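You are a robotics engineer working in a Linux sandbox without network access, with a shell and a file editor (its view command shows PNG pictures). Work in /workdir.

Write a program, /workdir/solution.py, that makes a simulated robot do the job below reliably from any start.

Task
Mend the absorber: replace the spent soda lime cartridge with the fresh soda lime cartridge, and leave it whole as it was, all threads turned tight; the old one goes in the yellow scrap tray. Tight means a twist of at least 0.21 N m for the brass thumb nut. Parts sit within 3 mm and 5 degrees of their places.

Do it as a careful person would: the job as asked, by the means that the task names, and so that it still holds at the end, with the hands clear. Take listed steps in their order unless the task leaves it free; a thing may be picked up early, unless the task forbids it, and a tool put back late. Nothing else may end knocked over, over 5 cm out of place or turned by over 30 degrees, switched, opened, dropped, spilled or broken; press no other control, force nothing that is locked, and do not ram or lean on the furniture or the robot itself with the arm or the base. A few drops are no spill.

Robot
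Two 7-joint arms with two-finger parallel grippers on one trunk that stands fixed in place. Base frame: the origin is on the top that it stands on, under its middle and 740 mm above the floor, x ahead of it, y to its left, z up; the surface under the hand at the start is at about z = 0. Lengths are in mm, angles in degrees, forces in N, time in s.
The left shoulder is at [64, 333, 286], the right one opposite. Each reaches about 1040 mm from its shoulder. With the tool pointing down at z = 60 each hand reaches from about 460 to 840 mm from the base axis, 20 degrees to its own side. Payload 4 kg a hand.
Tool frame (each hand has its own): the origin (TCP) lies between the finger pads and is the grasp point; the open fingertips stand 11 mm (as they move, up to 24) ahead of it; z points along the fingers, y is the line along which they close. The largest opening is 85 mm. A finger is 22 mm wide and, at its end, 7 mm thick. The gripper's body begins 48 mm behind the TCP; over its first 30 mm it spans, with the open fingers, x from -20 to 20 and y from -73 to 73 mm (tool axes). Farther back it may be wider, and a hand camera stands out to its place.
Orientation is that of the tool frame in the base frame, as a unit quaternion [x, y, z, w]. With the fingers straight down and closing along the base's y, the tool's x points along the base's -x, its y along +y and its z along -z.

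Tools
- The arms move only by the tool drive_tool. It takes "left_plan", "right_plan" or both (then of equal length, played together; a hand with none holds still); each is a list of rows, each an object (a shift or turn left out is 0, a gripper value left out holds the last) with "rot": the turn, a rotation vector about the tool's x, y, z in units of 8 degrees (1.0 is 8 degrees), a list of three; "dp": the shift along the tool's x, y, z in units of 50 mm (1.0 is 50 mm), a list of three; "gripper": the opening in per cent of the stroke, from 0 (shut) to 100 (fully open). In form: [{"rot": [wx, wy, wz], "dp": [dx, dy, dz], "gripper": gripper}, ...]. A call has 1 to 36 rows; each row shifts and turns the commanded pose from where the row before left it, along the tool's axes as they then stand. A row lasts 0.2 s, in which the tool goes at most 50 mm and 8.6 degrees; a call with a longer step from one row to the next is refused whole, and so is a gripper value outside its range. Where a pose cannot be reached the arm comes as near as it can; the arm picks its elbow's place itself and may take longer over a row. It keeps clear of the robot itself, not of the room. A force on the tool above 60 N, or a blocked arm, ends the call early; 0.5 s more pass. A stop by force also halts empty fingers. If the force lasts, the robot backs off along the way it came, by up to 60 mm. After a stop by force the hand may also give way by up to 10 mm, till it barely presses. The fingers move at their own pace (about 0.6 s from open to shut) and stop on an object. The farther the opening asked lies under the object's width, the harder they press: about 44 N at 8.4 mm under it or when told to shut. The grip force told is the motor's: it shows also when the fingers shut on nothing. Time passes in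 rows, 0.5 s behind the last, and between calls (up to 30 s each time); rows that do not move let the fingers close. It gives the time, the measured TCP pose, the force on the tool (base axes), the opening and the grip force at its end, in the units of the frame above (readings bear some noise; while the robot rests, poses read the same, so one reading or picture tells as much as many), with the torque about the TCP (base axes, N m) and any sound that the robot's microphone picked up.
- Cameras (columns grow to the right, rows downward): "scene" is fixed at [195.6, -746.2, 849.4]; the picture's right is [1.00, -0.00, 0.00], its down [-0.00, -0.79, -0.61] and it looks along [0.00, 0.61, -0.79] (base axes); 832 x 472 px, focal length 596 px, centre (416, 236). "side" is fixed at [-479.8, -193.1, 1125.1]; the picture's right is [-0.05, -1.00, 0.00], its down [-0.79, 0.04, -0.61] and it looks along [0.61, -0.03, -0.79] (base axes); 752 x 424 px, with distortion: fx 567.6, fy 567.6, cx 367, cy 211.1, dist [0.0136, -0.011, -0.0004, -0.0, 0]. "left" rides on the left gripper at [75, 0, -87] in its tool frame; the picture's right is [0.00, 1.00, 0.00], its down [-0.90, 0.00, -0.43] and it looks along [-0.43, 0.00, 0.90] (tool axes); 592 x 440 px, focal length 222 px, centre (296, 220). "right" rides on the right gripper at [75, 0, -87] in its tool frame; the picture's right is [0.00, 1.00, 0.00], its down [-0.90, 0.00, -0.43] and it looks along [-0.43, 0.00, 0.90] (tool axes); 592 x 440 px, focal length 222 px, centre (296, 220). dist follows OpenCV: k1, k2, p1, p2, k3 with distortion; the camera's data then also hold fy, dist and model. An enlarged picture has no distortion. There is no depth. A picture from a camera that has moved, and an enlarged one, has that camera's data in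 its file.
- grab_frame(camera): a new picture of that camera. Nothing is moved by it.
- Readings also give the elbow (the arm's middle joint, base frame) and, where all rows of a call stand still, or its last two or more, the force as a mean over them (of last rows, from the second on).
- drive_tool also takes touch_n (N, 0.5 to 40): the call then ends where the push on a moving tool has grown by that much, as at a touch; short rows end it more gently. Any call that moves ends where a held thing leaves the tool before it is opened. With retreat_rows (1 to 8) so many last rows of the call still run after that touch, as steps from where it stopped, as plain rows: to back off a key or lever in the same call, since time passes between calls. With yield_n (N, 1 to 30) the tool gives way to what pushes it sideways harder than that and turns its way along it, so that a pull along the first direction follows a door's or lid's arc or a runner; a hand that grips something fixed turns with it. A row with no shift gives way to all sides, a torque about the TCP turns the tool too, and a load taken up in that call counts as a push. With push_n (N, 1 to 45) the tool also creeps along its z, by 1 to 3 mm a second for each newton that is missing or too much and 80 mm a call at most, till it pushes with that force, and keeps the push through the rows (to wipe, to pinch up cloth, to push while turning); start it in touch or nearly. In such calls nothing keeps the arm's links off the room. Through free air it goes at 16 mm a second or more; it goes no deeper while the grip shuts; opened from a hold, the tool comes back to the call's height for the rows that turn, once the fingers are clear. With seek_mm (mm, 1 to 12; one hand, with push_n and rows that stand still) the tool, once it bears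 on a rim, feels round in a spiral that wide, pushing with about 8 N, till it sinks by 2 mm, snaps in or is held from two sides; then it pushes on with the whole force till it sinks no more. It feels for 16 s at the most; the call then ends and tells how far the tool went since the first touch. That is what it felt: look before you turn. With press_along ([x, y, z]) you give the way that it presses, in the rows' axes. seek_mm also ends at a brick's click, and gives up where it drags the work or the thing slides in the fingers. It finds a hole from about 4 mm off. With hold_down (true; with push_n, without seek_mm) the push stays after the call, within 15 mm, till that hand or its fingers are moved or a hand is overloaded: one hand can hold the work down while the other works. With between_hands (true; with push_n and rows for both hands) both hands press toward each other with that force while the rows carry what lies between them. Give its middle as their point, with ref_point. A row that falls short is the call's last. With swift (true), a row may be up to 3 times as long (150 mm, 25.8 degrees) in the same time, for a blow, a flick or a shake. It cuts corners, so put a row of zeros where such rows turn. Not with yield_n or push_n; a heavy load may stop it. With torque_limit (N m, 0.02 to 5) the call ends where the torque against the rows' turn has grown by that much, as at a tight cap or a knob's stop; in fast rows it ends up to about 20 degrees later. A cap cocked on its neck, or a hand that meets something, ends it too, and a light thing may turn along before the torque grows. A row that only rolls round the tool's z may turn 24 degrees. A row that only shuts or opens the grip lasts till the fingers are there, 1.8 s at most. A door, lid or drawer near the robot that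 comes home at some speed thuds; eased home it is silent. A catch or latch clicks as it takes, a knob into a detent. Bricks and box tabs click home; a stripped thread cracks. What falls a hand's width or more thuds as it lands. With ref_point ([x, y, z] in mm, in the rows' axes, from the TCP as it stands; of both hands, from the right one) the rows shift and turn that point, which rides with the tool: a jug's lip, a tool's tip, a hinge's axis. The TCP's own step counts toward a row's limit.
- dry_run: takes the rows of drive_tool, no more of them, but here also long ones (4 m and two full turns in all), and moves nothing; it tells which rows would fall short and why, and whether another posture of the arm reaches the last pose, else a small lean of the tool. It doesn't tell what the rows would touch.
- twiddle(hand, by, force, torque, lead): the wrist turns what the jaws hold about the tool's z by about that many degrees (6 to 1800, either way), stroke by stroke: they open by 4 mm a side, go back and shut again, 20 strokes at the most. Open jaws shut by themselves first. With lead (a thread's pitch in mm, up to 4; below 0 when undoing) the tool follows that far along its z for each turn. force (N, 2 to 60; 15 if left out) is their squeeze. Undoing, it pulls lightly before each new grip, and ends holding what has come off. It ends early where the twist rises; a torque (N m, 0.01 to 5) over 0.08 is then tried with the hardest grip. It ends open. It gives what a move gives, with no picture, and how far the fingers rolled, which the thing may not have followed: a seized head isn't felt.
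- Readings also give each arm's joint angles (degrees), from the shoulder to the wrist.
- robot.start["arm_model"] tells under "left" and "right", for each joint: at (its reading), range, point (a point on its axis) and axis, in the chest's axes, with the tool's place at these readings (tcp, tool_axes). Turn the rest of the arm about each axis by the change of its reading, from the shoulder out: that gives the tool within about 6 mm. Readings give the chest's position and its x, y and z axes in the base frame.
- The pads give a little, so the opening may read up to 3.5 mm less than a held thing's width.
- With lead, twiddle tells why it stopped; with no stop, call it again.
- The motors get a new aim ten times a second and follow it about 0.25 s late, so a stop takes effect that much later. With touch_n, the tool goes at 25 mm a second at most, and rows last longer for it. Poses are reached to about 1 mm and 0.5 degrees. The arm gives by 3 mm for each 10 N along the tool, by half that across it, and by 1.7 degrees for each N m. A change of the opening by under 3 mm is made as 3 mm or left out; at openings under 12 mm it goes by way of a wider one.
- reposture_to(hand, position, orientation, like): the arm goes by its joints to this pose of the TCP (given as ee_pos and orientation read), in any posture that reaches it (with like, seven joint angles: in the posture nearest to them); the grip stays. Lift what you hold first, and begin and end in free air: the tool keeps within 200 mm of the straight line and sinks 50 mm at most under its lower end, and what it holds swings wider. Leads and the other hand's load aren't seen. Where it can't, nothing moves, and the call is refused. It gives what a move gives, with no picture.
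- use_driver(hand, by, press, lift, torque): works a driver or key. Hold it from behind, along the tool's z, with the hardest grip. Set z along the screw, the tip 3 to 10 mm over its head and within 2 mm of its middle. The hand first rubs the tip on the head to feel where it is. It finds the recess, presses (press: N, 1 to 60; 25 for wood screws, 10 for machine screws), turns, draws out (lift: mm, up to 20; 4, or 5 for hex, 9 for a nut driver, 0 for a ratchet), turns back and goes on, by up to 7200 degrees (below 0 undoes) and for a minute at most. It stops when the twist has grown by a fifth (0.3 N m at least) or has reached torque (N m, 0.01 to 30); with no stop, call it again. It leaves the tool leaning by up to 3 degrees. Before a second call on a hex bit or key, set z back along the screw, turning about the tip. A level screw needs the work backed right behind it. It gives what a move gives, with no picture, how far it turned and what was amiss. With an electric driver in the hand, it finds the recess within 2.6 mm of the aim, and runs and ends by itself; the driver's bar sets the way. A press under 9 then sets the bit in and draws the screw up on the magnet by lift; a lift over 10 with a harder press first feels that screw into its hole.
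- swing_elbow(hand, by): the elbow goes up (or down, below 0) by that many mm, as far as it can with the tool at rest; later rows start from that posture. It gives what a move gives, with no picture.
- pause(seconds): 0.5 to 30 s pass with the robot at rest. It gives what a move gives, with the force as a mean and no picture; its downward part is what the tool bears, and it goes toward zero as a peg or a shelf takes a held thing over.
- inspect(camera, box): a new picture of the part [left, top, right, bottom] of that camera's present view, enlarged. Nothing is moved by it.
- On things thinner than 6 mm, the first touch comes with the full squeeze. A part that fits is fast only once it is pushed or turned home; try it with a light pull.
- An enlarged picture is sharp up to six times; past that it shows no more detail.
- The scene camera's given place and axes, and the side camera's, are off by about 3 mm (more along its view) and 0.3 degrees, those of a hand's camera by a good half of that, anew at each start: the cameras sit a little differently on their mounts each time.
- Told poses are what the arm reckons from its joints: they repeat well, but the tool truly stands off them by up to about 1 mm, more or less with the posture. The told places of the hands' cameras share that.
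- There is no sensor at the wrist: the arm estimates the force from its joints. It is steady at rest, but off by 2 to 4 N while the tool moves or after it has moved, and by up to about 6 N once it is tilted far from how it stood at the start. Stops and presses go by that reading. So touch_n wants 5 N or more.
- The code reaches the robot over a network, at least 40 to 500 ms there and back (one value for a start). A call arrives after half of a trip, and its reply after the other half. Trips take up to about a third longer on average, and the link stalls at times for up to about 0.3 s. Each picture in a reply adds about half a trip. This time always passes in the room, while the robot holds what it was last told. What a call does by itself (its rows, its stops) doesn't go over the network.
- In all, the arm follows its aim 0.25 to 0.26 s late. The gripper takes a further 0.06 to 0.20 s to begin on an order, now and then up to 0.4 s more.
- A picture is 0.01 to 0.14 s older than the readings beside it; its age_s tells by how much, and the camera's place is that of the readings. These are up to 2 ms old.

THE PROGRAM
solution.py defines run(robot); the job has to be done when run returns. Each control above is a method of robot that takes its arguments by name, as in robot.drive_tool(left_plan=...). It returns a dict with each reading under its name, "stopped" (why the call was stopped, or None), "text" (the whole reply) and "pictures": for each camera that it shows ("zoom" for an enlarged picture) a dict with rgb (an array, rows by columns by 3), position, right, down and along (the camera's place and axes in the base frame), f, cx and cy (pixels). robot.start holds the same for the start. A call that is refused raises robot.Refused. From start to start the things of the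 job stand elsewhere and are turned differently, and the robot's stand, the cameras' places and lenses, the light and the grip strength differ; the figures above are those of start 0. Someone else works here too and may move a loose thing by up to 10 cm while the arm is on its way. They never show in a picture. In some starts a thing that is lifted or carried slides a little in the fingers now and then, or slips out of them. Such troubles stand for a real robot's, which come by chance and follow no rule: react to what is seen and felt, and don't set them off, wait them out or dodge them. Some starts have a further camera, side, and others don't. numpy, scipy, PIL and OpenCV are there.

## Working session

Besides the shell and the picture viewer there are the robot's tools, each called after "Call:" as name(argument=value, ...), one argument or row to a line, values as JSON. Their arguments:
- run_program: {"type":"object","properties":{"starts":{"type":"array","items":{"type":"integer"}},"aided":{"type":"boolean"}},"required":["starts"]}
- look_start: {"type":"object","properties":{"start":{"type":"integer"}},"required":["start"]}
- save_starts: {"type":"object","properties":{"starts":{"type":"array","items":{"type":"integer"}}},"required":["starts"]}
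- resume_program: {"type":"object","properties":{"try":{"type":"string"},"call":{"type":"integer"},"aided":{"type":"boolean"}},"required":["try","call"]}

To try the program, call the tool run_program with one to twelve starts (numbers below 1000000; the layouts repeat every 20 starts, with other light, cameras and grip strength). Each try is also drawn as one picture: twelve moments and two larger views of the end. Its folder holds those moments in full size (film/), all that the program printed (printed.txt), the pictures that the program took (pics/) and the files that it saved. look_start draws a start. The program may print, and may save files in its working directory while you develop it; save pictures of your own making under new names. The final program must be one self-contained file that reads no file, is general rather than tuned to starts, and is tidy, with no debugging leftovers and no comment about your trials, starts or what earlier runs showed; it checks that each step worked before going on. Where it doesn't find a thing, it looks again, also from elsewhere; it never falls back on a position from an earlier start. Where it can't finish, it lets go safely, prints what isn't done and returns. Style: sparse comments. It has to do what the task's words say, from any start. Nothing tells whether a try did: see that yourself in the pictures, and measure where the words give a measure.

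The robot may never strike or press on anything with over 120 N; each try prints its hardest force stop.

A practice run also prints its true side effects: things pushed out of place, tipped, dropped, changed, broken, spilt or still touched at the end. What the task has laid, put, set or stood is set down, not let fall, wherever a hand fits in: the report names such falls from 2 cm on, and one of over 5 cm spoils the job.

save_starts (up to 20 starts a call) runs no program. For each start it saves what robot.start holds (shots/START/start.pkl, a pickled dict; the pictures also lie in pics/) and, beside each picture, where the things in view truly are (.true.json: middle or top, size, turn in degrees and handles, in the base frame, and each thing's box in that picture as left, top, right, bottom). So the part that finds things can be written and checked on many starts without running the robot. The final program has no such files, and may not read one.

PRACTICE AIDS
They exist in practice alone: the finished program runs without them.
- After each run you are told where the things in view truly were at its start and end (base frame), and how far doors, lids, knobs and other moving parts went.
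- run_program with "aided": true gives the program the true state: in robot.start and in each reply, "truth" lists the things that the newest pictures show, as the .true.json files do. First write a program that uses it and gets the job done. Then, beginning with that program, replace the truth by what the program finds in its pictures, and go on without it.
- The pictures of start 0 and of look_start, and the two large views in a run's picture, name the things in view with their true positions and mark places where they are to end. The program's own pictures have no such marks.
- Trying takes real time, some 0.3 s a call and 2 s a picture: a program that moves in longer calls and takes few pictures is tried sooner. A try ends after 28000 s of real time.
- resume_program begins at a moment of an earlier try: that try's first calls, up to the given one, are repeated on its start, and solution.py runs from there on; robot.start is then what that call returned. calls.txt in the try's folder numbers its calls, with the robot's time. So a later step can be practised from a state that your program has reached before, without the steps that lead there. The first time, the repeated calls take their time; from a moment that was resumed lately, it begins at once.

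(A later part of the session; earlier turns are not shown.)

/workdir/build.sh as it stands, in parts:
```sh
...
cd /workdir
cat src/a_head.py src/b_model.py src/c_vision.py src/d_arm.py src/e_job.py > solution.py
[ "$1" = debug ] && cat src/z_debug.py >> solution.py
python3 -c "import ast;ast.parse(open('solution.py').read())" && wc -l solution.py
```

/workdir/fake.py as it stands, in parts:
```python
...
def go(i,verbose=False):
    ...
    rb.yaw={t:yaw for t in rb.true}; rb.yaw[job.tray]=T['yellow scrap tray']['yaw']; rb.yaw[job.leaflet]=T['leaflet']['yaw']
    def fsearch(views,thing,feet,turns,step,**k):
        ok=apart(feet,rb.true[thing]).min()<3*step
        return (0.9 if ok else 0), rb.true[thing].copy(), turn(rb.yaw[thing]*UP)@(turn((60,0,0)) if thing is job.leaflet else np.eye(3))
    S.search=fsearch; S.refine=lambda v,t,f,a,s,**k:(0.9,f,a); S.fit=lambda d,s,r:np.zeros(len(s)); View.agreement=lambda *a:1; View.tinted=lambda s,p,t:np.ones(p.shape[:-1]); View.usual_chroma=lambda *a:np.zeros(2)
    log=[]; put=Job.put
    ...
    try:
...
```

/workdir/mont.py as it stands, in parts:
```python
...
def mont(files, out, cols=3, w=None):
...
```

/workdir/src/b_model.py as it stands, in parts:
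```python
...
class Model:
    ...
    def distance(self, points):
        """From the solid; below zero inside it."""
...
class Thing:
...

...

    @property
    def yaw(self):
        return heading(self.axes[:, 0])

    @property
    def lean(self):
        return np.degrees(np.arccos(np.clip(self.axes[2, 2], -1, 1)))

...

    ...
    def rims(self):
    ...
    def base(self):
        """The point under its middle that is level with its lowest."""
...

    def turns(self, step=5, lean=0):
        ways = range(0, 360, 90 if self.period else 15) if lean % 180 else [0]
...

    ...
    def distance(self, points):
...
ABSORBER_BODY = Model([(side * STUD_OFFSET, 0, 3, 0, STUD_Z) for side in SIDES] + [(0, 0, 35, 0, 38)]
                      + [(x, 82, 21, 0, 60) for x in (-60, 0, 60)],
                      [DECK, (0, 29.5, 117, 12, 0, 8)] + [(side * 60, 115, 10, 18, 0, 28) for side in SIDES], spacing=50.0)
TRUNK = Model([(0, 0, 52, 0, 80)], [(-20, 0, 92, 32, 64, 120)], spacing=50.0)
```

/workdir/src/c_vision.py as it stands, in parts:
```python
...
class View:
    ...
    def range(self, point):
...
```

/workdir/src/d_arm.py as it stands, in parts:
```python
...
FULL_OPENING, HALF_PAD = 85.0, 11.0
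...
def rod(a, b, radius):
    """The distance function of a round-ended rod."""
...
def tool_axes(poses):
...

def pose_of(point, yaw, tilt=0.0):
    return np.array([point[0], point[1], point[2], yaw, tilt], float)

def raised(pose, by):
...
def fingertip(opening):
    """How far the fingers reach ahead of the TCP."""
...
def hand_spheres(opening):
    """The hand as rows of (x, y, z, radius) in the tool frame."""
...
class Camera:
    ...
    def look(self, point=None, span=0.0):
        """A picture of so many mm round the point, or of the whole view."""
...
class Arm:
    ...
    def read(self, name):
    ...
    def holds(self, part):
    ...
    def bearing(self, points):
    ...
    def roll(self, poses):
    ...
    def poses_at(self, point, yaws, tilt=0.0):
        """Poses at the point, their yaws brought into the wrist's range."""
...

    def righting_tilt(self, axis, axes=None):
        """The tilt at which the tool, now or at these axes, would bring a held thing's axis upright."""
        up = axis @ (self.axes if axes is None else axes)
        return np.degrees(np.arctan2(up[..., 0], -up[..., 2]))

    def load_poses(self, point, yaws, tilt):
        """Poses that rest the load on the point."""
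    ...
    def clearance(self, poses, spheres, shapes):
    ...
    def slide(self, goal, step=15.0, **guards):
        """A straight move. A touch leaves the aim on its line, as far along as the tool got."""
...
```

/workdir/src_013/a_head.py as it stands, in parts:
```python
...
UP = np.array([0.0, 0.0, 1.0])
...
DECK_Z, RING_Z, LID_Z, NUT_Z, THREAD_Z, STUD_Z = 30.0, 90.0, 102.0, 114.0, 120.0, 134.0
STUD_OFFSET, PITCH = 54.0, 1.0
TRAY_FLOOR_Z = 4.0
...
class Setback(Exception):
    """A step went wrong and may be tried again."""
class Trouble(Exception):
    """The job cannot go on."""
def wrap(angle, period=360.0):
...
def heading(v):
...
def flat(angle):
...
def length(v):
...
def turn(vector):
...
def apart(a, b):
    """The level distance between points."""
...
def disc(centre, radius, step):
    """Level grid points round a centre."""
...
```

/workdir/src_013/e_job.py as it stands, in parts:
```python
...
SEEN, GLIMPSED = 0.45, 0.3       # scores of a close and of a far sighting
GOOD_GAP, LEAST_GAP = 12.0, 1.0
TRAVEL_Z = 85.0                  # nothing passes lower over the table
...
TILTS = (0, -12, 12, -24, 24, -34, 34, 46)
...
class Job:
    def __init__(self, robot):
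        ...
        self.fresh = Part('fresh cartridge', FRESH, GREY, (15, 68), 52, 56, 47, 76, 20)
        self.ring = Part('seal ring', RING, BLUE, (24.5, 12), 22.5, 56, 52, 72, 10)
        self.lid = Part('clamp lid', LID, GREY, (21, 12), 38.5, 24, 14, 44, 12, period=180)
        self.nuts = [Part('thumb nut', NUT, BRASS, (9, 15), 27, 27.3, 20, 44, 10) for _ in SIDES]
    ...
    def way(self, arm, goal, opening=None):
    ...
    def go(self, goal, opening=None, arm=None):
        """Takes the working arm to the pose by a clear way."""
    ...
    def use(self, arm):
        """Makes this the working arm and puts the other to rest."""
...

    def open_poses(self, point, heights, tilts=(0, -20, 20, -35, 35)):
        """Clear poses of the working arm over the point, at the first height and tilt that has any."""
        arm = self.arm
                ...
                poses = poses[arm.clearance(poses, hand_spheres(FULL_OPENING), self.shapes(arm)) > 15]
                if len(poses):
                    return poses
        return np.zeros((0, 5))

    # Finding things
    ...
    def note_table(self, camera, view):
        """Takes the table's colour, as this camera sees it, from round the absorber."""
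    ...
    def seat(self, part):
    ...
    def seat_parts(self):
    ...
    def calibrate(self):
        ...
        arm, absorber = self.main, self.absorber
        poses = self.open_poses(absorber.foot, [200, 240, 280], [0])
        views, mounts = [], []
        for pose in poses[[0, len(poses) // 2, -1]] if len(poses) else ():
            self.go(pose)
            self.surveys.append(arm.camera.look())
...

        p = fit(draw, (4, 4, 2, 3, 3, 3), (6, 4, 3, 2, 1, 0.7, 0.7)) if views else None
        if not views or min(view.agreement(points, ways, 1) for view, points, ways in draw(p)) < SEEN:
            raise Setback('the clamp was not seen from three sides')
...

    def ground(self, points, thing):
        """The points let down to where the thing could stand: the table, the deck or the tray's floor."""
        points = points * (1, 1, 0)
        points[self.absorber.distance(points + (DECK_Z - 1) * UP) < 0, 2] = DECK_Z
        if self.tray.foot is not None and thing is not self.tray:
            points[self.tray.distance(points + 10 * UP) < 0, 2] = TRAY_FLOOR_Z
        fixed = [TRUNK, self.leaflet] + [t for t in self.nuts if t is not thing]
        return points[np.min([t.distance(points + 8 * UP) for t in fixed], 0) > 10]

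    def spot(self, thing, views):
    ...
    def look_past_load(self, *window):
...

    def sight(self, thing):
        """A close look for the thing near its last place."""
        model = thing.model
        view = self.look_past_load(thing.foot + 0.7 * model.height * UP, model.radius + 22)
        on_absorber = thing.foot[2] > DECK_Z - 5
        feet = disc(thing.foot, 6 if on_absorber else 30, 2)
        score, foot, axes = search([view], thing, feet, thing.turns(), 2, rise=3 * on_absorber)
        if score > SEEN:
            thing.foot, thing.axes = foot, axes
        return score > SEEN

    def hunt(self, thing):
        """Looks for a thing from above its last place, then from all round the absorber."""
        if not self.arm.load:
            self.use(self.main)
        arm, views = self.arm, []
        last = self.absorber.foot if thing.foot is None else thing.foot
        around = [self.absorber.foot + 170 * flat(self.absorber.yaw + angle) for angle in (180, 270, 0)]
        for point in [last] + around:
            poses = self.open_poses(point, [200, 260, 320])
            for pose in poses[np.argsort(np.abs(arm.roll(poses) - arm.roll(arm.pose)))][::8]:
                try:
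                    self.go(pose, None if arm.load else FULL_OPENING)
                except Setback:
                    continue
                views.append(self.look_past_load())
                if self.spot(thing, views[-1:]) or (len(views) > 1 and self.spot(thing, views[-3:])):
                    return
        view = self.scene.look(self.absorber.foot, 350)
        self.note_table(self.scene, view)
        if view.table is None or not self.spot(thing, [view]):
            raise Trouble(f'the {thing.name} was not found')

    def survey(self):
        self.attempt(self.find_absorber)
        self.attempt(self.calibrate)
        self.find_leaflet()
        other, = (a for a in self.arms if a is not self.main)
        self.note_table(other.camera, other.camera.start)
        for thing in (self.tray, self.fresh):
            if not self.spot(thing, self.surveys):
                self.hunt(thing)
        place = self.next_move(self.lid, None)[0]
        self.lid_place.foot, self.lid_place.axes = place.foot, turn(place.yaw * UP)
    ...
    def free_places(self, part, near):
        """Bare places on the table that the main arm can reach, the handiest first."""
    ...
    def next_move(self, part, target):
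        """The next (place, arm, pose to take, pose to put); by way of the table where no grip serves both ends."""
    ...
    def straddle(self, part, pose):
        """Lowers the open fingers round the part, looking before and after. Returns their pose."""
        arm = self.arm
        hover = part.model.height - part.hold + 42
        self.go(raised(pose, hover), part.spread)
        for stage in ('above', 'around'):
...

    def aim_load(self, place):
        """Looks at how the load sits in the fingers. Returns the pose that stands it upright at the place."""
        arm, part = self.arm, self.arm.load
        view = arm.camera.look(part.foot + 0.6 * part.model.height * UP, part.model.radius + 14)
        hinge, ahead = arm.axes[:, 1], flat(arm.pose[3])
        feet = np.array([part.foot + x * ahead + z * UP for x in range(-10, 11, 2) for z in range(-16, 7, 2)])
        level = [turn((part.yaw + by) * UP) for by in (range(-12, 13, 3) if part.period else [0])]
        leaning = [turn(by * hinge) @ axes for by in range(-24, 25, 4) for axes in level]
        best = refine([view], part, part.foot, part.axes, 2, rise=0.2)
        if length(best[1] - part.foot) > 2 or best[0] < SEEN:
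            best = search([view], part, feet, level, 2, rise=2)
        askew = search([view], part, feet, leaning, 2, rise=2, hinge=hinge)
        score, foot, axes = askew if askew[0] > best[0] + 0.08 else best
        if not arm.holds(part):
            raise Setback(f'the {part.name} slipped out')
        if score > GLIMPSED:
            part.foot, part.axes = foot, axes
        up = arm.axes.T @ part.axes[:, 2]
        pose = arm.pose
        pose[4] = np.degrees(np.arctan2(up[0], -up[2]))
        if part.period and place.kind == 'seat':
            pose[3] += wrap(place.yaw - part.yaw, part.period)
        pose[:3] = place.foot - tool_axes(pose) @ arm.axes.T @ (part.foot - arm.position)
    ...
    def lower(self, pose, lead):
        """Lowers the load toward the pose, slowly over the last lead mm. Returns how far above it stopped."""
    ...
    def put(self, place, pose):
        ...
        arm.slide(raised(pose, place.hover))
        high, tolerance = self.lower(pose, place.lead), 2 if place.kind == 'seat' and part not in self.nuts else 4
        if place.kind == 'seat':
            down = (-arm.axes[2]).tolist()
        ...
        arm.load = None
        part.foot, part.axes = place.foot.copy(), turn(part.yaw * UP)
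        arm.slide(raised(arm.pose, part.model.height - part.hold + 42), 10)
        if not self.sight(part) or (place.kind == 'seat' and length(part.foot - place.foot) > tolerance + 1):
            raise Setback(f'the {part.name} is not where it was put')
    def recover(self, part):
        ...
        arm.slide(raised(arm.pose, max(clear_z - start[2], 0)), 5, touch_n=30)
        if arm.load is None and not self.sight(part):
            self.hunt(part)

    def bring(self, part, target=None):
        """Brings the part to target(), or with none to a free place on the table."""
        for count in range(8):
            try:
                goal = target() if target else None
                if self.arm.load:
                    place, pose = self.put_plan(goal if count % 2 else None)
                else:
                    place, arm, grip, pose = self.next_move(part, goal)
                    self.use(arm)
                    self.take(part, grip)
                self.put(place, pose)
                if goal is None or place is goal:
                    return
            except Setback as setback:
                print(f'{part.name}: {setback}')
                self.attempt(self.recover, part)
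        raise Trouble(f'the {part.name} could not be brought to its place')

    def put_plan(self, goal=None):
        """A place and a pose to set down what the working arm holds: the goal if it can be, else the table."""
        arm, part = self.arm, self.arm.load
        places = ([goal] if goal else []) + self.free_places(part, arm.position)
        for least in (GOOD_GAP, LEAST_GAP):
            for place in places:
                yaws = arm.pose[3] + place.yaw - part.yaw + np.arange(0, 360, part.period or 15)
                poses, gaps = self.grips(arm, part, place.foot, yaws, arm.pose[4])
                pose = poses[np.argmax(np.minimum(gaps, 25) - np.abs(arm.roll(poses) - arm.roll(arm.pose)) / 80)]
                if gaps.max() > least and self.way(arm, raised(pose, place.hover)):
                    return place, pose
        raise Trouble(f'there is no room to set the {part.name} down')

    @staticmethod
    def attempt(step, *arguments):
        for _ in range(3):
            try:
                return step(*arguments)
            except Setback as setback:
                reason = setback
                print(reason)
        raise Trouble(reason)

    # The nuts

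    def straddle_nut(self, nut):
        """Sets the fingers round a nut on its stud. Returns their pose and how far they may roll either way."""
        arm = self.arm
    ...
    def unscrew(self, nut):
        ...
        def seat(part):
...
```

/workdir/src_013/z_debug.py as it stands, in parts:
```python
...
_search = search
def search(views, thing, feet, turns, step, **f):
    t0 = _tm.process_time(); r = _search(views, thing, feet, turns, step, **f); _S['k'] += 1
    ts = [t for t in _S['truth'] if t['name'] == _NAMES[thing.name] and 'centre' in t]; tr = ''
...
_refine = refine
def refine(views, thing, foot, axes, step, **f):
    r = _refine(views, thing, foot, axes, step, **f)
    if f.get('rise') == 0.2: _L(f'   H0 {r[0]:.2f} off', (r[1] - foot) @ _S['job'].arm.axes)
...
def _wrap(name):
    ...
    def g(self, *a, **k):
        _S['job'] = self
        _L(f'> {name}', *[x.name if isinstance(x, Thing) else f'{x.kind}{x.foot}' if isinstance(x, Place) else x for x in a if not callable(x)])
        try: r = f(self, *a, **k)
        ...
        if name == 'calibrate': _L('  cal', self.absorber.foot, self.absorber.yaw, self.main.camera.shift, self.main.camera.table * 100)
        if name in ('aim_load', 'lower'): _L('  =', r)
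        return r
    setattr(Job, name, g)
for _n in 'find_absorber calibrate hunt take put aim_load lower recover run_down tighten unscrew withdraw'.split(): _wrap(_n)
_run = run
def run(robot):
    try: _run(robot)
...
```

```bash
cd /workdir && cat > ed.py <<'EOF'
def sub(path, pairs):
    s = open(path).read()
    for a, b in pairs:
        assert s.count(a) == 1, (path, s.count(a), a)
        s = s.replace(a, b)
    open(path, 'w').write(s)
def method(path, name, new):
    """Replaces a method of a class (up to the next method or section comment)."""
    import re
    s = open(path).read()
    a = s.index(f'    def {name}(')
    m = re.compile(r'\n\n(    def |    @|    # [A-Z]|\ndef |\nclass )').search(s, a)
    open(path, 'w').write(s[:a] + new.strip('\n') + s[m.start():])
EOF
python3 - <<'EOF'
from ed import *
E='src/e_job.py'
sub('src/b_model.py', [('''    @property
    def middle(self):''', '''    @property
    def top(self):
        return self.rims[:, 2].max()

    @property
    def middle(self):''')])
sub(E, [
("22.5, 56, 52, 72, 10)", "22.5, 56, 52, 72, 10, most_lean=45)"),
("38.5, 24, 14, 44, 12, period=180)", "38.5, 24, 14, 44, 12, most_lean=23, period=180)"),
('''    def open_poses(self, point, heights, tilts=(0, -20, 20, -35, 35)):
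        """Clear poses of the working arm over the point, at the first height and tilt that has any."""''',
'''    def open_poses(self, point, heights, tilts=(0, -20, 20, -35, 35), least=1):
        """Clear poses of the working arm over the point, at the first height and tilt that has enough."""'''),
('''                if len(poses):
                    return poses
        return np.zeros((0, 5))
''', '''                if len(poses) >= least:
                    return poses
        return np.zeros((0, 5))

    def three_sides(self, points, heights, **options):
        """Three poses, rolled far apart, over the first of the points that has room for them."""
        arm = self.arm
        for point in points:
            poses = self.open_poses(point, heights, least=6, **options)
            if len(poses):
                poses = poses[[0, len(poses) // 2, -1]]
                return poses if arm.roll(arm.pose) < arm.roll(poses[1]) else poses[::-1]
        raise Setback('there is no room to look from three sides')
'''),
('''        poses = self.open_poses(absorber.foot, [200, 240, 280], [0])
        views, mounts = [], []
        for pose in poses[[0, len(poses) // 2, -1]] if len(poses) else ():
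''', '''        views, mounts = [], []
        for pose in self.three_sides([absorber.foot], [200, 240, 280], tilts=[0]):
'''),
('''(6, 4, 3, 2, 1, 0.7, 0.7)) if views else None
        if not views or min(''', '''(6, 4, 3, 2, 1, 0.7, 0.7))
        if min('''),
('''                self.hunt(thing)
        place = self.next_move''', '''                self.attempt(self.hunt, thing)
        place = self.next_move'''),
('''        hover = part.model.height - part.hold + 42
''', '''        hover = part.top + 42 - pose[2]
'''),
('''        if arm.load is None and not self.sight(part):
''', '''        if arm.load is None and not (self.sight(part) and self.study(part)):
'''),
])
method(E, 'ground', '''
    def ground(self, points, thing):
        """The points let down to what the thing could stand on: the table, the deck or the tray's floor."""
        points = points * (1, 1, 0)
        points[self.absorber.distance(points + (DECK_Z - 1) * UP) < 0, 2] = DECK_Z
        if self.tray.foot is not None and thing is not self.tray:
            points[self.tray.distance(points + 10 * UP) < 0, 2] = TRAY_FLOOR_Z
        return points
''')
method(E, 'spot', '''
    def spot(self, thing, views, wrong=()):
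        """Searches whole pictures for the thing, away from the wrong places."""
        model, step = thing.model, 5 if thing is self.tray else 3
        astray = thing.foot is not None and thing is not self.tray
        feet = self.ground(disc(self.absorber.foot, 520, step), thing)
        if astray:
            feet = np.vstack([feet] + [disc(self.absorber.foot + z * UP, 70, step) for z in range(60, 136, 15)])
        taken = [t.distance for t in [TRUNK, self.leaflet] + self.nuts if t is not thing]
        taken += [rod(point - 40 * UP, point + 40 * UP, 5) for point in wrong]
        feet = feet[np.min([shape(feet + 8 * UP) for shape in taken], 0) > 10]
        found = [search(views, thing, feet, thing.turns(), step)]
        if astray and thing.most_lean > 90:
            lying = thing.turns(lean=90)[:12]
            found.append(search(views, thing, feet + model.radius * UP, lying, step, model.height / 2))
        return thing.adopt(found, SEEN if thing is self.tray and len(views) == 1 else GLIMPSED)
''')
method(E, 'sight', '''
    def sight(self, thing):
        """A close look for the thing near its last place."""
        model = thing.model
        view = self.look_past_load(thing.foot + 0.7 * model.height * thing.axes[:, 2], model.radius + 22)
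        on_absorber = thing.base[2] > DECK_Z - 5
        feet = disc(thing.foot, 6 if on_absorber else 30, 2)
        turns = [thing.axes] if thing.fallen else thing.turns()
        return thing.adopt([search([view], thing, feet, turns, 2, rise=3 * on_absorber)], SEEN)

    def study(self, part):
        """Looks at the part from three sides, to tell how it lies."""
        self.use(self.main)
        model, middle, views = part.model, part.middle, []
        stands = np.linspace(middle, self.absorber.foot, 4)
        for pose in self.three_sides(stands, middle[2] + np.array([130, 170, 220])):
            self.go(pose, FULL_OPENING)
            views.append(self.arm.camera.look(middle, model.radius + 35))
        step, found = min(model.radius / 5, 4), []
        guesses = np.vstack([disc(middle + z * step * UP, 7 * step, step) for z in np.arange(-7.5, 8, 1.5)])
        for lean in np.arange(0, part.most_lean + 1, 22.5):
            turns, hinges = part.turns(8, lean), 10 * np.eye(3)
            _, part.foot, part.axes = search(views, part, guesses, turns, step, model.height / 2, rise=step, hinges=hinges)
            found.append(self.rested(views, part))
        part.foot, part.axes = middle - model.height / 2 * UP, np.eye(3)
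        twins = [nut for nut in self.nuts if part in self.nuts and nut is not part]
        return part.adopt(found, SEEN) and all(length(nut.middle - part.middle) > 10 for nut in twins)

    def rested(self, views, part):
        """Fits the part once more, level and on the ground where it nearly is so."""
        level = abs(wrap(part.lean, 180)) < 7
        if level:
            part.axes = turn(part.yaw * UP) @ turn((180 * (part.lean > 90), 0, 0))
        gap = part.base - self.ground(part.base[None], part)[0]
        foot, rise = (part.foot - gap, 0) if length(gap) < 6 else (part.foot, 2)
        score, foot, axes = refine(views, part, foot, part.axes, 2, rise, () if level else 4 * np.eye(3))
        return score + 0.04 * level, foot, axes

    def lookouts(self, point):
        """Pictures from above the point, from all round the absorber, and of the whole scene."""
        arm = self.arm
        around = [self.absorber.foot + 170 * flat(self.absorber.yaw + angle) for angle in (180, 270, 0)]
        for stand in [point] + around:
            poses = self.open_poses(stand, [200, 260, 320])
            for pose in poses[np.argsort(np.abs(arm.roll(poses) - arm.roll(arm.pose)))][::8]:
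                try:
                    self.go(pose, None if arm.load else FULL_OPENING)
                except Setback:
                    continue
                yield self.look_past_load()
        view = self.scene.look(self.absorber.foot, 350)
        self.note_table(self.scene, view)
        if view.table is not None:
            yield view
''')
method(E, 'hunt', '''
    def hunt(self, thing):
        if not self.arm.load:
            self.use(self.main)
        views, wrong = [], []
        for view in self.lookouts(self.absorber.foot if thing.foot is None else thing.foot):
            views.append(view)
            for batch in (views[-1:], views[-3:]):
                if self.spot(thing, batch, wrong):
                    guess = thing.middle
                    if thing is self.tray or self.study(thing):
                        return
                    wrong.append(guess)
        raise Trouble(f'the {thing.name} was not found')
''')
sub('src/b_model.py', [('''    def turns(self, step=5, lean=0):''', '''    def adopt(self, found, least):
        """Takes the best (score, foot, axes) for its place, if that scores more than the least."""
        score, foot, axes = max(found, key=lambda result: result[0])
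        if score > least:
            self.foot, self.axes = foot, axes
        return score > least

    def turns(self, step=5, lean=0):''')])
method(E, 'grips', '''
    def gaps(self, arm, part, base, poses):
        """The least gap on the way down to each pose that holds the part over this base."""
        beneath = [t for t in self.loose if t.foot is not None and t.foot[2] < base[2] - 3
                   and apart(t.foot, base) < t.model.radius]
        shapes, spheres = self.shapes(arm, beneath + [part]), hand_spheres(part.spread)
        top = STUD_Z + 12 if apart(base, self.absorber.foot) < STUD_OFFSET + 6 else TRAVEL_Z
        return np.min([arm.clearance(raised(poses, by), spheres, shapes) for by in (0, 20, 45, top - base[2])], 0)

    def grips(self, arm, part, foot, yaws, tilt):
        """Poses that hold the part standing at foot, and their gaps."""
        poses = arm.poses_at(foot + part.hold * UP, yaws, tilt)
        if part.hold > part.model.height:
            poses[:, :3] += min(abs(tilt) / 10, 2) * UP - 0.44 * (tilt - np.clip(tilt, -24, 24)) * flat(poses[:, 3])
        return poses, self.gaps(arm, part, foot, poses)

    def fallen_grip(self, part):
        """The arm and pose that take a fallen part across its axis, the wrist leaning toward its top."""
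        axis, waist, tip, options = part.axes[:, 2], part.hold - 18, fingertip(part.width), []
        bite = min(part.width / 5, waist - 1.5)
        for arm in self.arms:
            for tilt in TILTS:
                poses = arm.poses_at(part.foot + waist * axis, heading(axis) + np.arange(0, 360, 15), tilt)
                axes = tool_axes(poses)
                poses[:, :3] -= axes @ (-abs(axis[2]) * tilt / 6, 0, tip - bite)
                poses[:, 2] = np.maximum(poses[:, 2], part.base[2] + 3 + np.abs(axes[0, 2]) @ (HALF_PAD, 0, tip))
                gaps, skews = self.gaps(arm, part, part.base, poses), np.abs(axes[:, :, 1] @ axis)
                righting = righting_tilt(axes, axis)
                worth = (np.minimum(gaps, 15) - np.abs(righting - np.clip(righting, -24, 34)) / 2
                         - 40 * skews - abs(tilt) / 10 - 8 * (arm is not self.main))
                options += [(worth[i], arm, poses[i]) for i in np.flatnonzero((gaps > LEAST_GAP) & (skews < 0.4))]
        for _, arm, pose in sorted(options, key=lambda option: -option[0])[:8]:
            if self.way(arm, raised(pose, 50), part.spread):
                return arm, pose
        raise Trouble(f'there is no room to pick the {part.name} up')
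''')
sub('src/d_arm.py', [
('''    def righting_tilt(self, axis, axes=None):
        """The tilt at which the tool, now or at these axes, would bring a held thing's axis upright."""
        up = axis @ (self.axes if axes is None else axes)
        return np.degrees(np.arctan2(up[..., 0], -up[..., 2]))

''', ''),
('''def pose_of(point''', '''def righting_tilt(axes, axis):
    """The tilt at which a tool, now with these axes, would bring the axis of its load upright."""
    up = axis @ axes
    return np.degrees(np.arctan2(up[..., 0], -up[..., 2]))


def pose_of(point'''),
('''    def load_poses(self''', '''    def take_up(self, part):
        """Makes the part its load; the pads have turned it square to them."""
        middle, axis, closing = part.middle, part.axes[:, 2], self.axes[:, 1]
        part.axes = turn(np.degrees(axis @ closing) * np.cross(closing, axis)) @ part.axes
        part.foot = part.foot + middle - part.middle
        self.load = part

    def load_poses(self'''),
])
method(E, 'take', '''
    def take(self, arm, part, pose):
        self.use(arm)
        if part in self.nuts and not part.fallen and length(part.foot - self.seat(part).foot) < 10:
            self.unscrew(part)
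        else:
            self.straddle(part, pose)
            arm.grip(part.squeeze)
        if not arm.holds(part):
            raise Setback(f'the fingers missed the {part.name}')
        lift = STUD_Z + 10 - part.base[2] if part.base[2] > DECK_Z - 5 else 25
        arm.take_up(part)
        stopped = arm.slide(raised(arm.pose, min(lift, 40)), 5, touch_n=35)
        if lift > 40 and not stopped:
            stopped = arm.slide(raised(arm.pose, lift - 40))
        if stopped or not arm.holds(part):
            raise Setback(f'the {part.name} did not come up')
''')
method(E, 'aim_load', '''
    def aim_load(self, place):
        """Looks at how the load sits in the fingers. Returns the pose that rests it on the place."""
        arm, part = self.arm, self.arm.load
        view = arm.camera.look(part.foot + 0.6 * part.model.height * part.axes[:, 2], part.model.radius + 14)
        hinge, (yaw, tilt), upright = arm.axes[:, 1], arm.pose[3:], part.lean < 8
        feet = np.array([part.foot + x * flat(yaw) + z * UP for x in range(-10, 11, 2) for z in range(-16, 7, 2)])
        level = [turn(by * UP) @ part.axes for by in (range(-12, 13, 3) if part.period else [0])]
        leaning = [turn(by * hinge) @ axes for by in range(-24, 25, 4) for axes in level]
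        best = refine([view], part, part.foot, part.axes, 2, rise=0.2)
        if length(best[1] - part.foot) > 2 or best[0] < SEEN:
            best = search([view], part, feet, level, 2, rise=2)
        askew = search([view], part, feet, leaning, 2, rise=2, hinges=[3 * hinge])
        if not arm.holds(part):
            raise Setback(f'the {part.name} slipped out')
        part.adopt([askew if askew[0] > best[0] + 0.08 else best], GLIMPSED)
        if upright:
            tilt = np.clip(righting_tilt(arm.axes, part.axes[:, 2]), -42, 54)
        if part.period and place.kind == 'seat':
            yaw += wrap(place.yaw - part.yaw, part.period)
        return arm.load_poses(place.foot, [yaw], tilt)[0]
''')
sub(E, [
('''        high, tolerance = self.lower(pose, place.lead), 2 if place.kind == 'seat' and part not in self.nuts else 4
''', '''        high = self.lower(pose, place.lead)
        tolerance = 6 if place.kind != 'seat' else 4 if part in self.nuts else 2
'''),
('''        part.foot, part.axes = place.foot.copy(), turn(part.yaw * UP)
        arm.slide(raised(arm.pose, part.model.height - part.hold + 42), 10)
''', '''        if part.lean < 35:
            part.foot, part.axes = place.foot.copy(), turn(part.yaw * UP)
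        arm.slide(raised(arm.pose, part.top + 42 - arm.pose[2]), 10)
'''),
])
method(E, 'bring', '''
    def bring(self, part, target=None):
        """Brings the part to target(), or with none to a free place on the table, upright."""
        for count in range(12):
            try:
                goal, fallen = target() if target else None, part.fallen
                if self.arm.load:
                    place, pose = self.put_plan(goal if count % 2 else None)
                elif fallen:
                    arm, grip = self.fallen_grip(part)
                    self.take(arm, part, grip)
                    place, pose = self.put_plan()
                else:
                    place, arm, grip, pose = self.next_move(part, goal)
                    self.take(arm, part, grip)
                self.put(place, pose)
                if fallen and not self.study(part):
                    raise Setback(f'the {part.name} is not where it was put')
                if not part.fallen and (goal is None or place is goal):
                    return
            except Setback as setback:
                print(f'{part.name}: {setback}')
                self.attempt(self.recover, part)
        raise Trouble(f'the {part.name} could not be brought to its place')
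''')
method(E, 'put_plan', '''
    def put_plan(self, goal=None):
        """A place and a pose to set the load down: upright if it can be, and at the goal rather than on the table.

        Laid on its side, its top is best toward the arm, from where it can be righted.
        """
        arm, part = self.arm, self.arm.load
        places, axis = self.free_places(part, arm.position), arm.axes.T @ part.axes[:, 2]
        righting = righting_tilt(arm.axes, part.axes[:, 2])

        def unrest(tilt):
            lean = abs(wrap(tilt - righting))
            return lean + 3 * abs(wrap(lean, 90))

        for tilt in sorted({*TILTS, np.clip(righting, min(TILTS), max(TILTS))}, key=unrest):
            for least in (GOOD_GAP, LEAST_GAP):
                for place in ([goal] if goal and unrest(tilt) < 10 else []) + places:
                    yaws = arm.pose[3] + place.yaw - part.yaw + np.arange(0, 360, part.period or 15)
                    poses = arm.load_poses(place.foot, yaws, tilt)
                    gaps = self.gaps(arm, part, place.foot, poses)
                    worth = (np.minimum(gaps, 25) - np.abs(arm.roll(poses) - arm.roll(arm.pose)) / 80
                             - 20 * tool_axes(poses) @ axis @ flat(arm.bearing(place.foot)))
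                    pose = poses[np.where(gaps > least, worth, -np.inf).argmax()]
                    if gaps.max() > least and self.way(arm, raised(pose, place.hover)):
                        return place, pose
        raise Trouble(f'there is no room to set the {part.name} down')
''')
sub('src/z_debug.py', [
("def search(views, thing, feet, turns, step, **f):\n    t0 = _tm.process_time(); r = _search(views, thing, feet, turns, step, **f); _S['k'] += 1",
 "def search(views, thing, feet, turns, step, pivot=0.0, **f):\n    t0 = _tm.process_time(); r = _search(views, thing, feet, turns, step, pivot, **f); _S['k'] += 1\n    if 'hinges' in f and len(views) > 1 and turns[0][2, 2] < 0.99: return r"),
("def refine(views, thing, foot, axes, step, **f):\n    r = _refine(views, thing, foot, axes, step, **f)", "def refine(views, thing, foot, axes, step, *a, **f):\n    r = _refine(views, thing, foot, axes, step, *a, **f)"),
("for x in a if not callable(x)])", "for x in a if not callable(x) and not isinstance(x, (Arm, list))]) if name != 'rested' else 0"),
("        if name in ('aim_load', 'lower'): _L('  =', r)\n", """        if name in ('aim_load', 'lower'): _L('  =', r)
        if name == 'rested': _L(f'   R {r[0]:.2f} {r[1] + a[1].model.height / 2 * r[2][:, 2]} lean{np.degrees(np.arccos(min(r[2][2, 2], 1))):.0f}@{heading(r[2][:, 2]):.0f}')
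        if name == 'study':
            ts = [t for t in _S['truth'] if t['name'] == _NAMES[a[0].name] and 'centre' in t]; t = min(ts, key=lambda t: apart(t['centre'], a[0].middle)) if ts else None
            _L('  STUDY', a[0].name, r, a[0].middle, f'lean{a[0].lean:.0f}', 'true', t and (t['centre'], t['tilt']))
"""),
("tighten unscrew withdraw'", "tighten unscrew withdraw study rested'"),
])
EOF
sed -i 's/def fsearch(views,thing,feet,turns,step,\*\*k)/def fsearch(views,thing,feet,turns,step,*a,**k)/; s/S.refine=lambda v,t,f,a,s,\*\*k/S.refine=lambda v,t,f,a,s,*r,**k/' fake.py; ./build.sh debug && python3 -c "import solution" && ./fall.sh | grep -v "^  " | cut -c1-130
```

```text
1606 solution.py
0 ok t 875 cpu 12 calls 329 pics 63 sw 8 worst (36, 'base', 'left', 'take off the lid') q [ 68.  60. 121.  95. 147.]
1 ok t 878 cpu 12 calls 328 pics 63 sw 7 worst (50, 'up', 'left', 'put the lid back') q [ 68.  48. 135.  94. 166.]
2 ok t 877 cpu 13 calls 327 pics 63 sw 4 worst (48, 'base', 'left', 'seat the fresh car') q [ 67.  57. 121. 105. 140.]
3 ok t 915 cpu 11 calls 344 pics 63 sw 14 worst (43, 'base', 'left', 'run the second nut') q [ 61.  42. 121.  98. 155.]
4 ok t 896 cpu 12 calls 336 pics 63 sw 5 worst (50, 'up', 'left', 'take off the lid') q [ 60.  55. 138.  96. 159.]
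5 ok t 880 cpu 12 calls 330 pics 63 sw 7 worst (49, 'base', 'left', 'take off the first') q [ 70.  49. 112. 102. 136.]
6 ok t 869 cpu 11 calls 327 pics 63 sw 3 worst (39, 'base', 'left', 'seat the fresh car') q [ 66.  43. 116.  99. 155.]
7 ok t 911 cpu 14 calls 347 pics 67 sw 10 worst (91, 'base', 'left', 'put the spent cart') q [ 67.  49. 134.  98. 146.]
8 ok t 925 cpu 13 calls 344 pics 63 sw 14 worst (48, 'base', 'left', 'run the second nut') q [ 61.  56. 135.  97. 151.]
9 ok t 903 cpu 13 calls 335 pics 63 sw 9 worst (55, 'base', 'left', 'run the first nut ') q [ 69.  54. 135. 100. 144.]
10 ok t 896 cpu 13 calls 332 pics 63 sw 3 worst (24, 'base', 'left', 'put the seal ring ') q [ 71.  51. 138. 100. 137.]
11 ok t 918 cpu 13 calls 339 pics 63 sw 10 worst (56, 'base', 'right', 'seat the fresh car') q [ 67.  59. 138.  94. 156.]
12 ok t 897 cpu 12 calls 335 pics 63 sw 14 worst (65, 'base', 'left', 'put the spent cart') q [ 66.  58. 137. 103. 148.]
13 ok t 960 cpu 14 calls 363 pics 67 sw 5 worst (40, 'up', 'left', 'seat the fresh car') q [ 70.  43. 133. 103. 142.]
14 ok t 876 cpu 12 calls 329 pics 63 sw 5 worst (54, 'base', 'left', 'put the lid back') q [ 65.  61. 137.  97. 149.]
15 ok t 874 cpu 12 calls 329 pics 63 sw 6 worst (49, 'up', 'left', 'take off the lid') q [ 69.  40. 132.  93. 156.]
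16 ok t 882 cpu 12 calls 331 pics 63 sw 9 worst (49, 'up', 'left', 'put the lid back') q [ 65.  43. 136.  95. 154.]
17 ok t 901 cpu 14 calls 335 pics 63 sw 7 worst (92, 'up', 'left', 'put the lid back') q [ 55.  61. 135. 105. 148.]
18 ok t 912 cpu 13 calls 339 pics 63 sw 12 worst (55, 'base', 'left', 'take off the first') q [ 67.  67. 135. 103. 143.]
19 ok t 907 cpu 14 calls 333 pics 63 sw 7 worst (71, 'up', 'right', 'take off the seal ') q [ 65.  67. 138. 102. 155.]
```

```bash
cd /workdir && cat > ts.py <<'EOF'
from sv import *
def test(run, wide, close, C, yaw):
    J.absorber.foot=np.array(C,float); J.absorber.axes=turn(yaw*UP); J.absorber.model=ABSORBER_BODY; J.seat_parts(); J.main=J.arm=J.arms[0]
    J.leaflet.foot=np.array([900,900,100.]); J.leaflet.axes=np.eye(3)
    ds=[get(run,k) for k in wide]; part=ds[0]['thing']
    for d in ds:
        t=time.process_time(); print('spot',J.spot(part,d['views']),part.middle,round(part.lean),round(time.process_time()-t,1))
    cs=[get(run,k) for k in close]; it=iter([c['views'][0] for c in cs])
    J.use=lambda a:None; J.go=lambda *a:None; J.three_sides=lambda *a,**k:range(len(cs)); J.arm.camera.look=lambda *a:next(it)
    r0=Job.rested
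    def rested(v,p):
        r=r0(J,v,p); print('  ',round(r[0],2),r[1]+p.model.height/2*r[2][:,2],r[2][:,2]); return r
    J.rested=rested
    t=time.process_time(); print('study',J.study(part),part.middle,part.lean,round(time.process_time()-t,1))
    print([ (t['centre'],t['tilt']) for t in cs[0]['truth'] if t['name'].split()[-1]==part.name.split()[-1] and 'centre' in t])
    ims=[]
    for c in cs: ims+=show(c,(0,part.foot,part.axes))
    return ims
ims=test('013_start65',[24,25],[23,26,27],(207,-118,0),-45)+test('013_start78',[41,42],[42,43,44],(205,-60.5,0),-90)
mont(ims,'v/a.png',3)
EOF
python3 ts.py
```

```text
spot True [ 216.43 -121.64   58.1 ] 90 2.2
spot True [ 216.24 -121.8    58.1 ] 90 2.0
   0.31 [ 204.63 -125.05   38.3 ] [0. 0. 1.]
   0.29 [ 215.95 -121.     66.72] [-0.23  0.26  0.94]
   0.31 [ 224.44 -126.69   65.48] [-0.69  0.24  0.69]
   0.79 [ 219.2  -122.88   63.04] [ 0.85 -0.5   0.16]
   0.79 [ 219.17 -122.85   63.1 ] [ 0.85 -0.5   0.16]
   0.66 [ 214.9  -120.29   61.82] [-0.85  0.5  -0.19]
   0.4 [ 238.35 -136.08   44.53] [ 0.56 -0.4  -0.72]
   0.29 [ 205.14 -114.74   67.78] [-0.35  0.06 -0.94]
   0.26 [ 223.27 -124.81   42.69] [-0. -0. -1.]
study True [ 219.2  -122.88   63.04] 80.84054956102187 9.3
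[([108.0, -175.0, 34.0], 0), ([219.0, -122.0, 63.0], 80)]
spot True [ 243.3  -316.15    7.5 ] 0 1.8
spot True [ 243.88 -315.83    7.5 ] 0 1.8
   0.5 [ 241.39 -325.87  -11.52] [0. 0. 1.]
   0.34 [ 243.68 -316.56   10.55] [0.09 0.45 0.89]
   0.36 [ 242.   -325.02   -5.63] [0.05 0.5  0.86]
   0.38 [ 240.94 -331.55   -7.18] [0.11 0.84 0.54]
   0.28 [ 240.29 -330.59   -9.62] [0.12 0.99 0.08]
   0.29 [ 243.58 -321.29   -2.01] [-0.59 -0.64 -0.49]
   0.29 [ 243.9  -315.14   13.07] [-0.05 -0.47 -0.88]
   0.42 [ 241.24 -326.52   -8.09] [-0. -0. -1.]
   0.36 [ 241.21 -326.88  -10.18] [-0.04 -0.18 -0.98]
study True [ 241.39 -325.87  -11.52] 0.0 4.4
[([123.0, -247.0, 14.0], 90), ([243.0, -317.0, 8.0], 0)]
```

View /workdir/v/a.png

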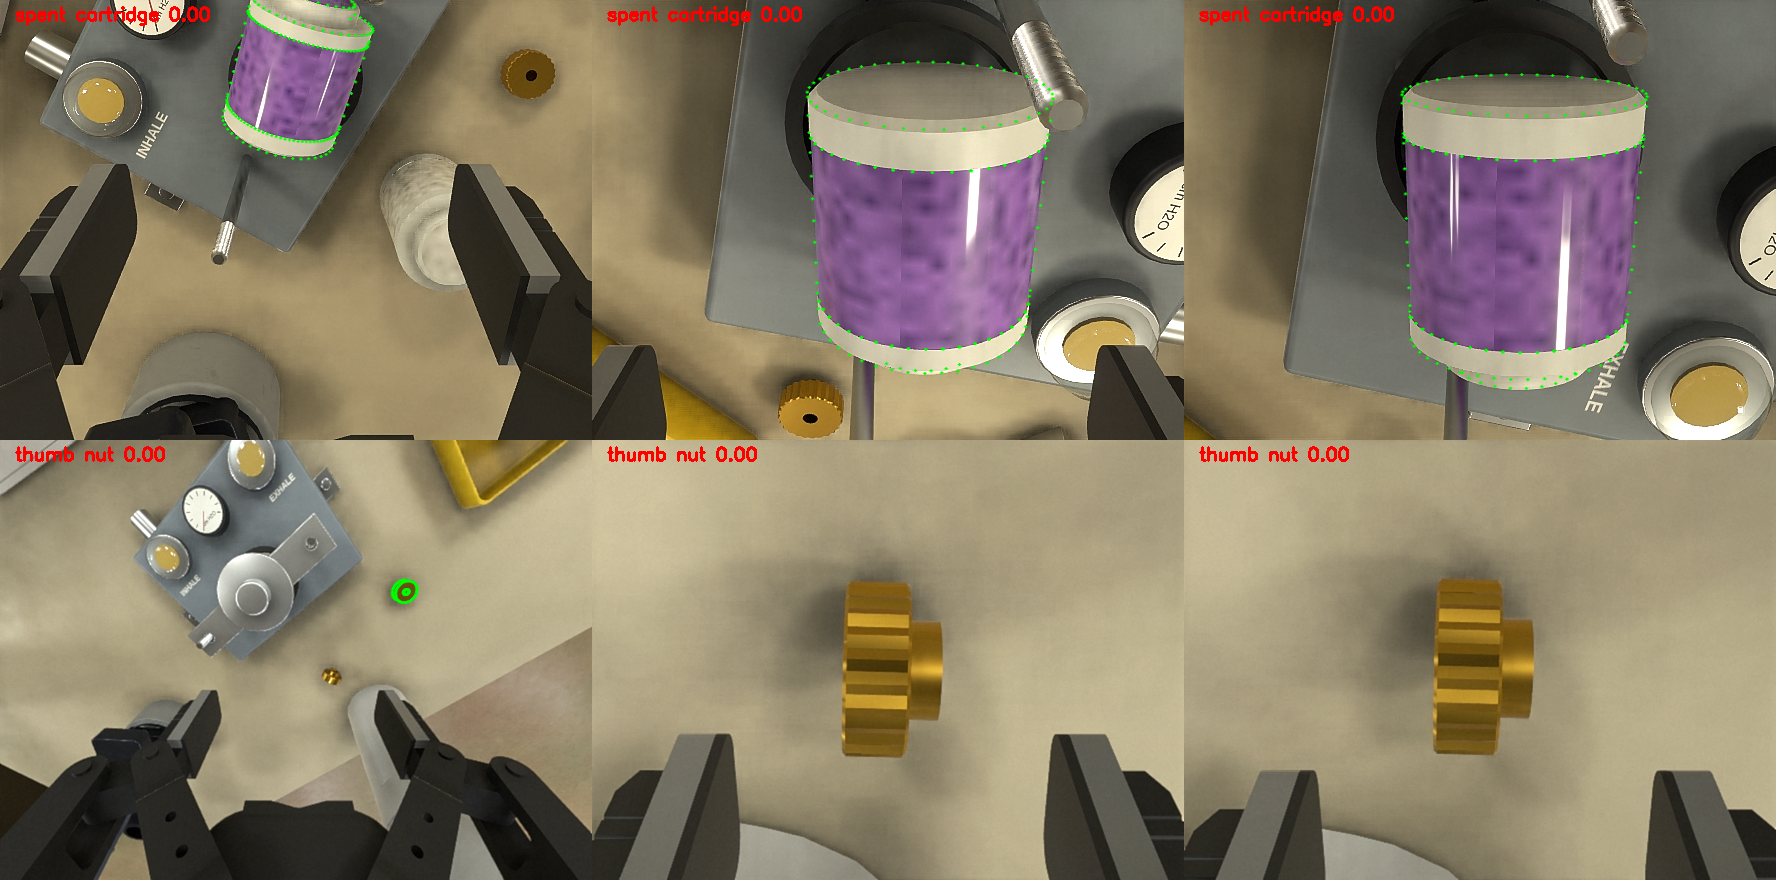

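```bash
cd /workdir && sed -i "s/    ds=\[get(run,k) for k in wide\]; part=ds\[0\]\['thing'\]/    ds=[get(run,k) for k in wide]; part=ds[0]['thing']; J.nuts[0].foot=np.array([243.,-317,0])/" ts.py && sed -i "s/^ims=test('013_start65'.*+test(/ims=test(/" ts.py && python3 ts.py; cat rec.py
```

```text
spot True [ 420.43 -296.03   13.35] 90 1.9
spot True [ 355.66 -380.51   13.35] 90 1.9
   0.18 [ 365.17 -369.38   -6.44] [0. 0. 1.]
   0.17 [ 354.1  -377.61    4.45] [-0.53 -0.14  0.84]
   0.28 [ 363.94 -394.79   -2.28] [-0.53 -0.6   0.6 ]
   0.44 [ 370.39 -391.76   18.99] [-0.65 -0.69  0.3 ]
   0.33 [ 363.82 -393.15    3.95] [ 0.85  0.53 -0.03]
   0.43 [ 362.97 -397.6     8.17] [ 0.68  0.64 -0.35]
   0.32 [ 363.97 -395.08    8.73] [ 0.45  0.67 -0.59]
   0.15 [ 363.65 -369.04   -2.6 ] [ 0.34 -0.24 -0.91]
   0.17 [ 363.9  -369.43   -1.96] [-0. -0. -1.]
study False [ 355.66 -380.51   13.35] 0.0 4.9
[([123.0, -247.0, 14.0], 90), ([243.0, -317.0, 8.0], 0)]
"""After the parts are parked: can each be fetched when moved by up to 100 mm?"""
from fake import *
import fake
def analyse(i,n=10):
    rng=np.random.default_rng(i); res=[]
    bring=Job.bring
    def b(self,part,target=None):
        if target and part is not self.spent:
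            foot,axes=part.foot.copy(),part.axes.copy(); k=0; bad=[]; tries=0
            while k<n:
                part.foot=foot+rng.uniform(60,100)*flat(rng.uniform(0,360)); part.axes=turn(rng.uniform(-20,20)*UP)@axes
                pts=part.foot+part.model.edges[:,0]@part.axes.T
                sh=self.shapes(self.main,[part])+self.main.shapes(self.main.rest)[:1]
                tries+=1
                if tries>400: break
                if min(s(pts).min() for s in sh)<10: continue
                k+=1
                try: self.next_move(part,target())
                except Trouble:
                    names=['trunk','mast','head','base','o','u','f','h']+[t.name[:7] for t in [self.absorber,self.leaflet]+self.loose if t is not part]+['own']
                    g=[s(pts).min() for s in sh]; j=int(np.argmin(g))
                    bad.append(f'{part.foot[:2]}{names[j]}{g[j]:.0f}'.replace('.',''))
            part.foot,part.axes=foot,axes
            res.append((part.name[:5],len(bad),bad))
        return bring(self,part,target)
    Job.bring=b
    try: fake.go(i)
    finally: Job.bring=bring
    print('  BAD',sum(r[1] for r in res),'of',n*len(res),*[f"{r[0]}:{' '.join(r[2])}" for r in res if r[1]],flush=True)
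for i in map(int,sys.argv[1:]): analyse(i)
```

```bash
cd /workdir && cat > ts2.py <<'EOF'
from sv import *
run='013_start78'
J.absorber.foot=np.array((205,-60.5,0),float); J.absorber.axes=turn(-90*UP); J.absorber.model=ABSORBER_BODY; J.seat_parts(); J.main=J.arm=J.arms[0]
J.leaflet.foot=np.array([900,900,100.]); J.leaflet.axes=np.eye(3); J.nuts[0].foot=np.array([243.,-317,0]); part=J.nuts[1]
ims=[]
for k in (41,42):
    d=get(run,k); v=d['views']; print([(t['name'],t.get('centre',t.get('top'))) for t in d['truth'] if 'tray' in t['name']])
    for c in ([123,-247,0],[420,-296,0],[355,-380,0]):
        feet=disc(np.array(c,float),12,3)
        a=search(v,part,feet,part.turns(),3); b=search(v,part,feet+13.35*UP,part.turns(lean=90)[:12],3,7.5); e=search(v,part,feet+13.35*UP,part.turns(lean=90),3,7.5)
        print(k,c,round(a[0],2),round(b[0],2),round(e[0],2),e[1],e[2][:,2])
        ims+=show(d,b)
mont(ims,'v/a.png',3)
EOF
python3 ts2.py
```

```text
[('yellow scrap tray', [415.0, -369.0, 4.0]), ('scrap tray', [415.0, -369.0, 15.0])]
41 [123, -247, 0] 0.32 0.38 0.38 [ 111.1  -243.94   13.35] [ 0.97 -0.26  0.  ]
41 [420, -296, 0] 0.34 0.32 0.51 [ 427.71 -296.28   13.35] [-0.71 -0.71  0.  ]
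41 [355, -380, 0] 0.0 0.0 0.0 [ 355.   -384.5    13.35] [ 0. -1.  0.]
[('yellow scrap tray', [415.0, -369.0, 4.0]), ('scrap tray', [415.0, -369.0, 15.0])]
42 [123, -247, 0] 0.54 0.44 0.44 [ 111.85 -243.17   13.35] [ 0.97 -0.26  0.  ]
42 [420, -296, 0] 0.0 0.0 0.0 [ 420.   -300.5    13.35] [ 0. -1.  0.]
42 [355, -380, 0] 0.21 0.69 0.66 [ 353.68 -392.25   13.35] [0.87 0.5  0.  ]
```

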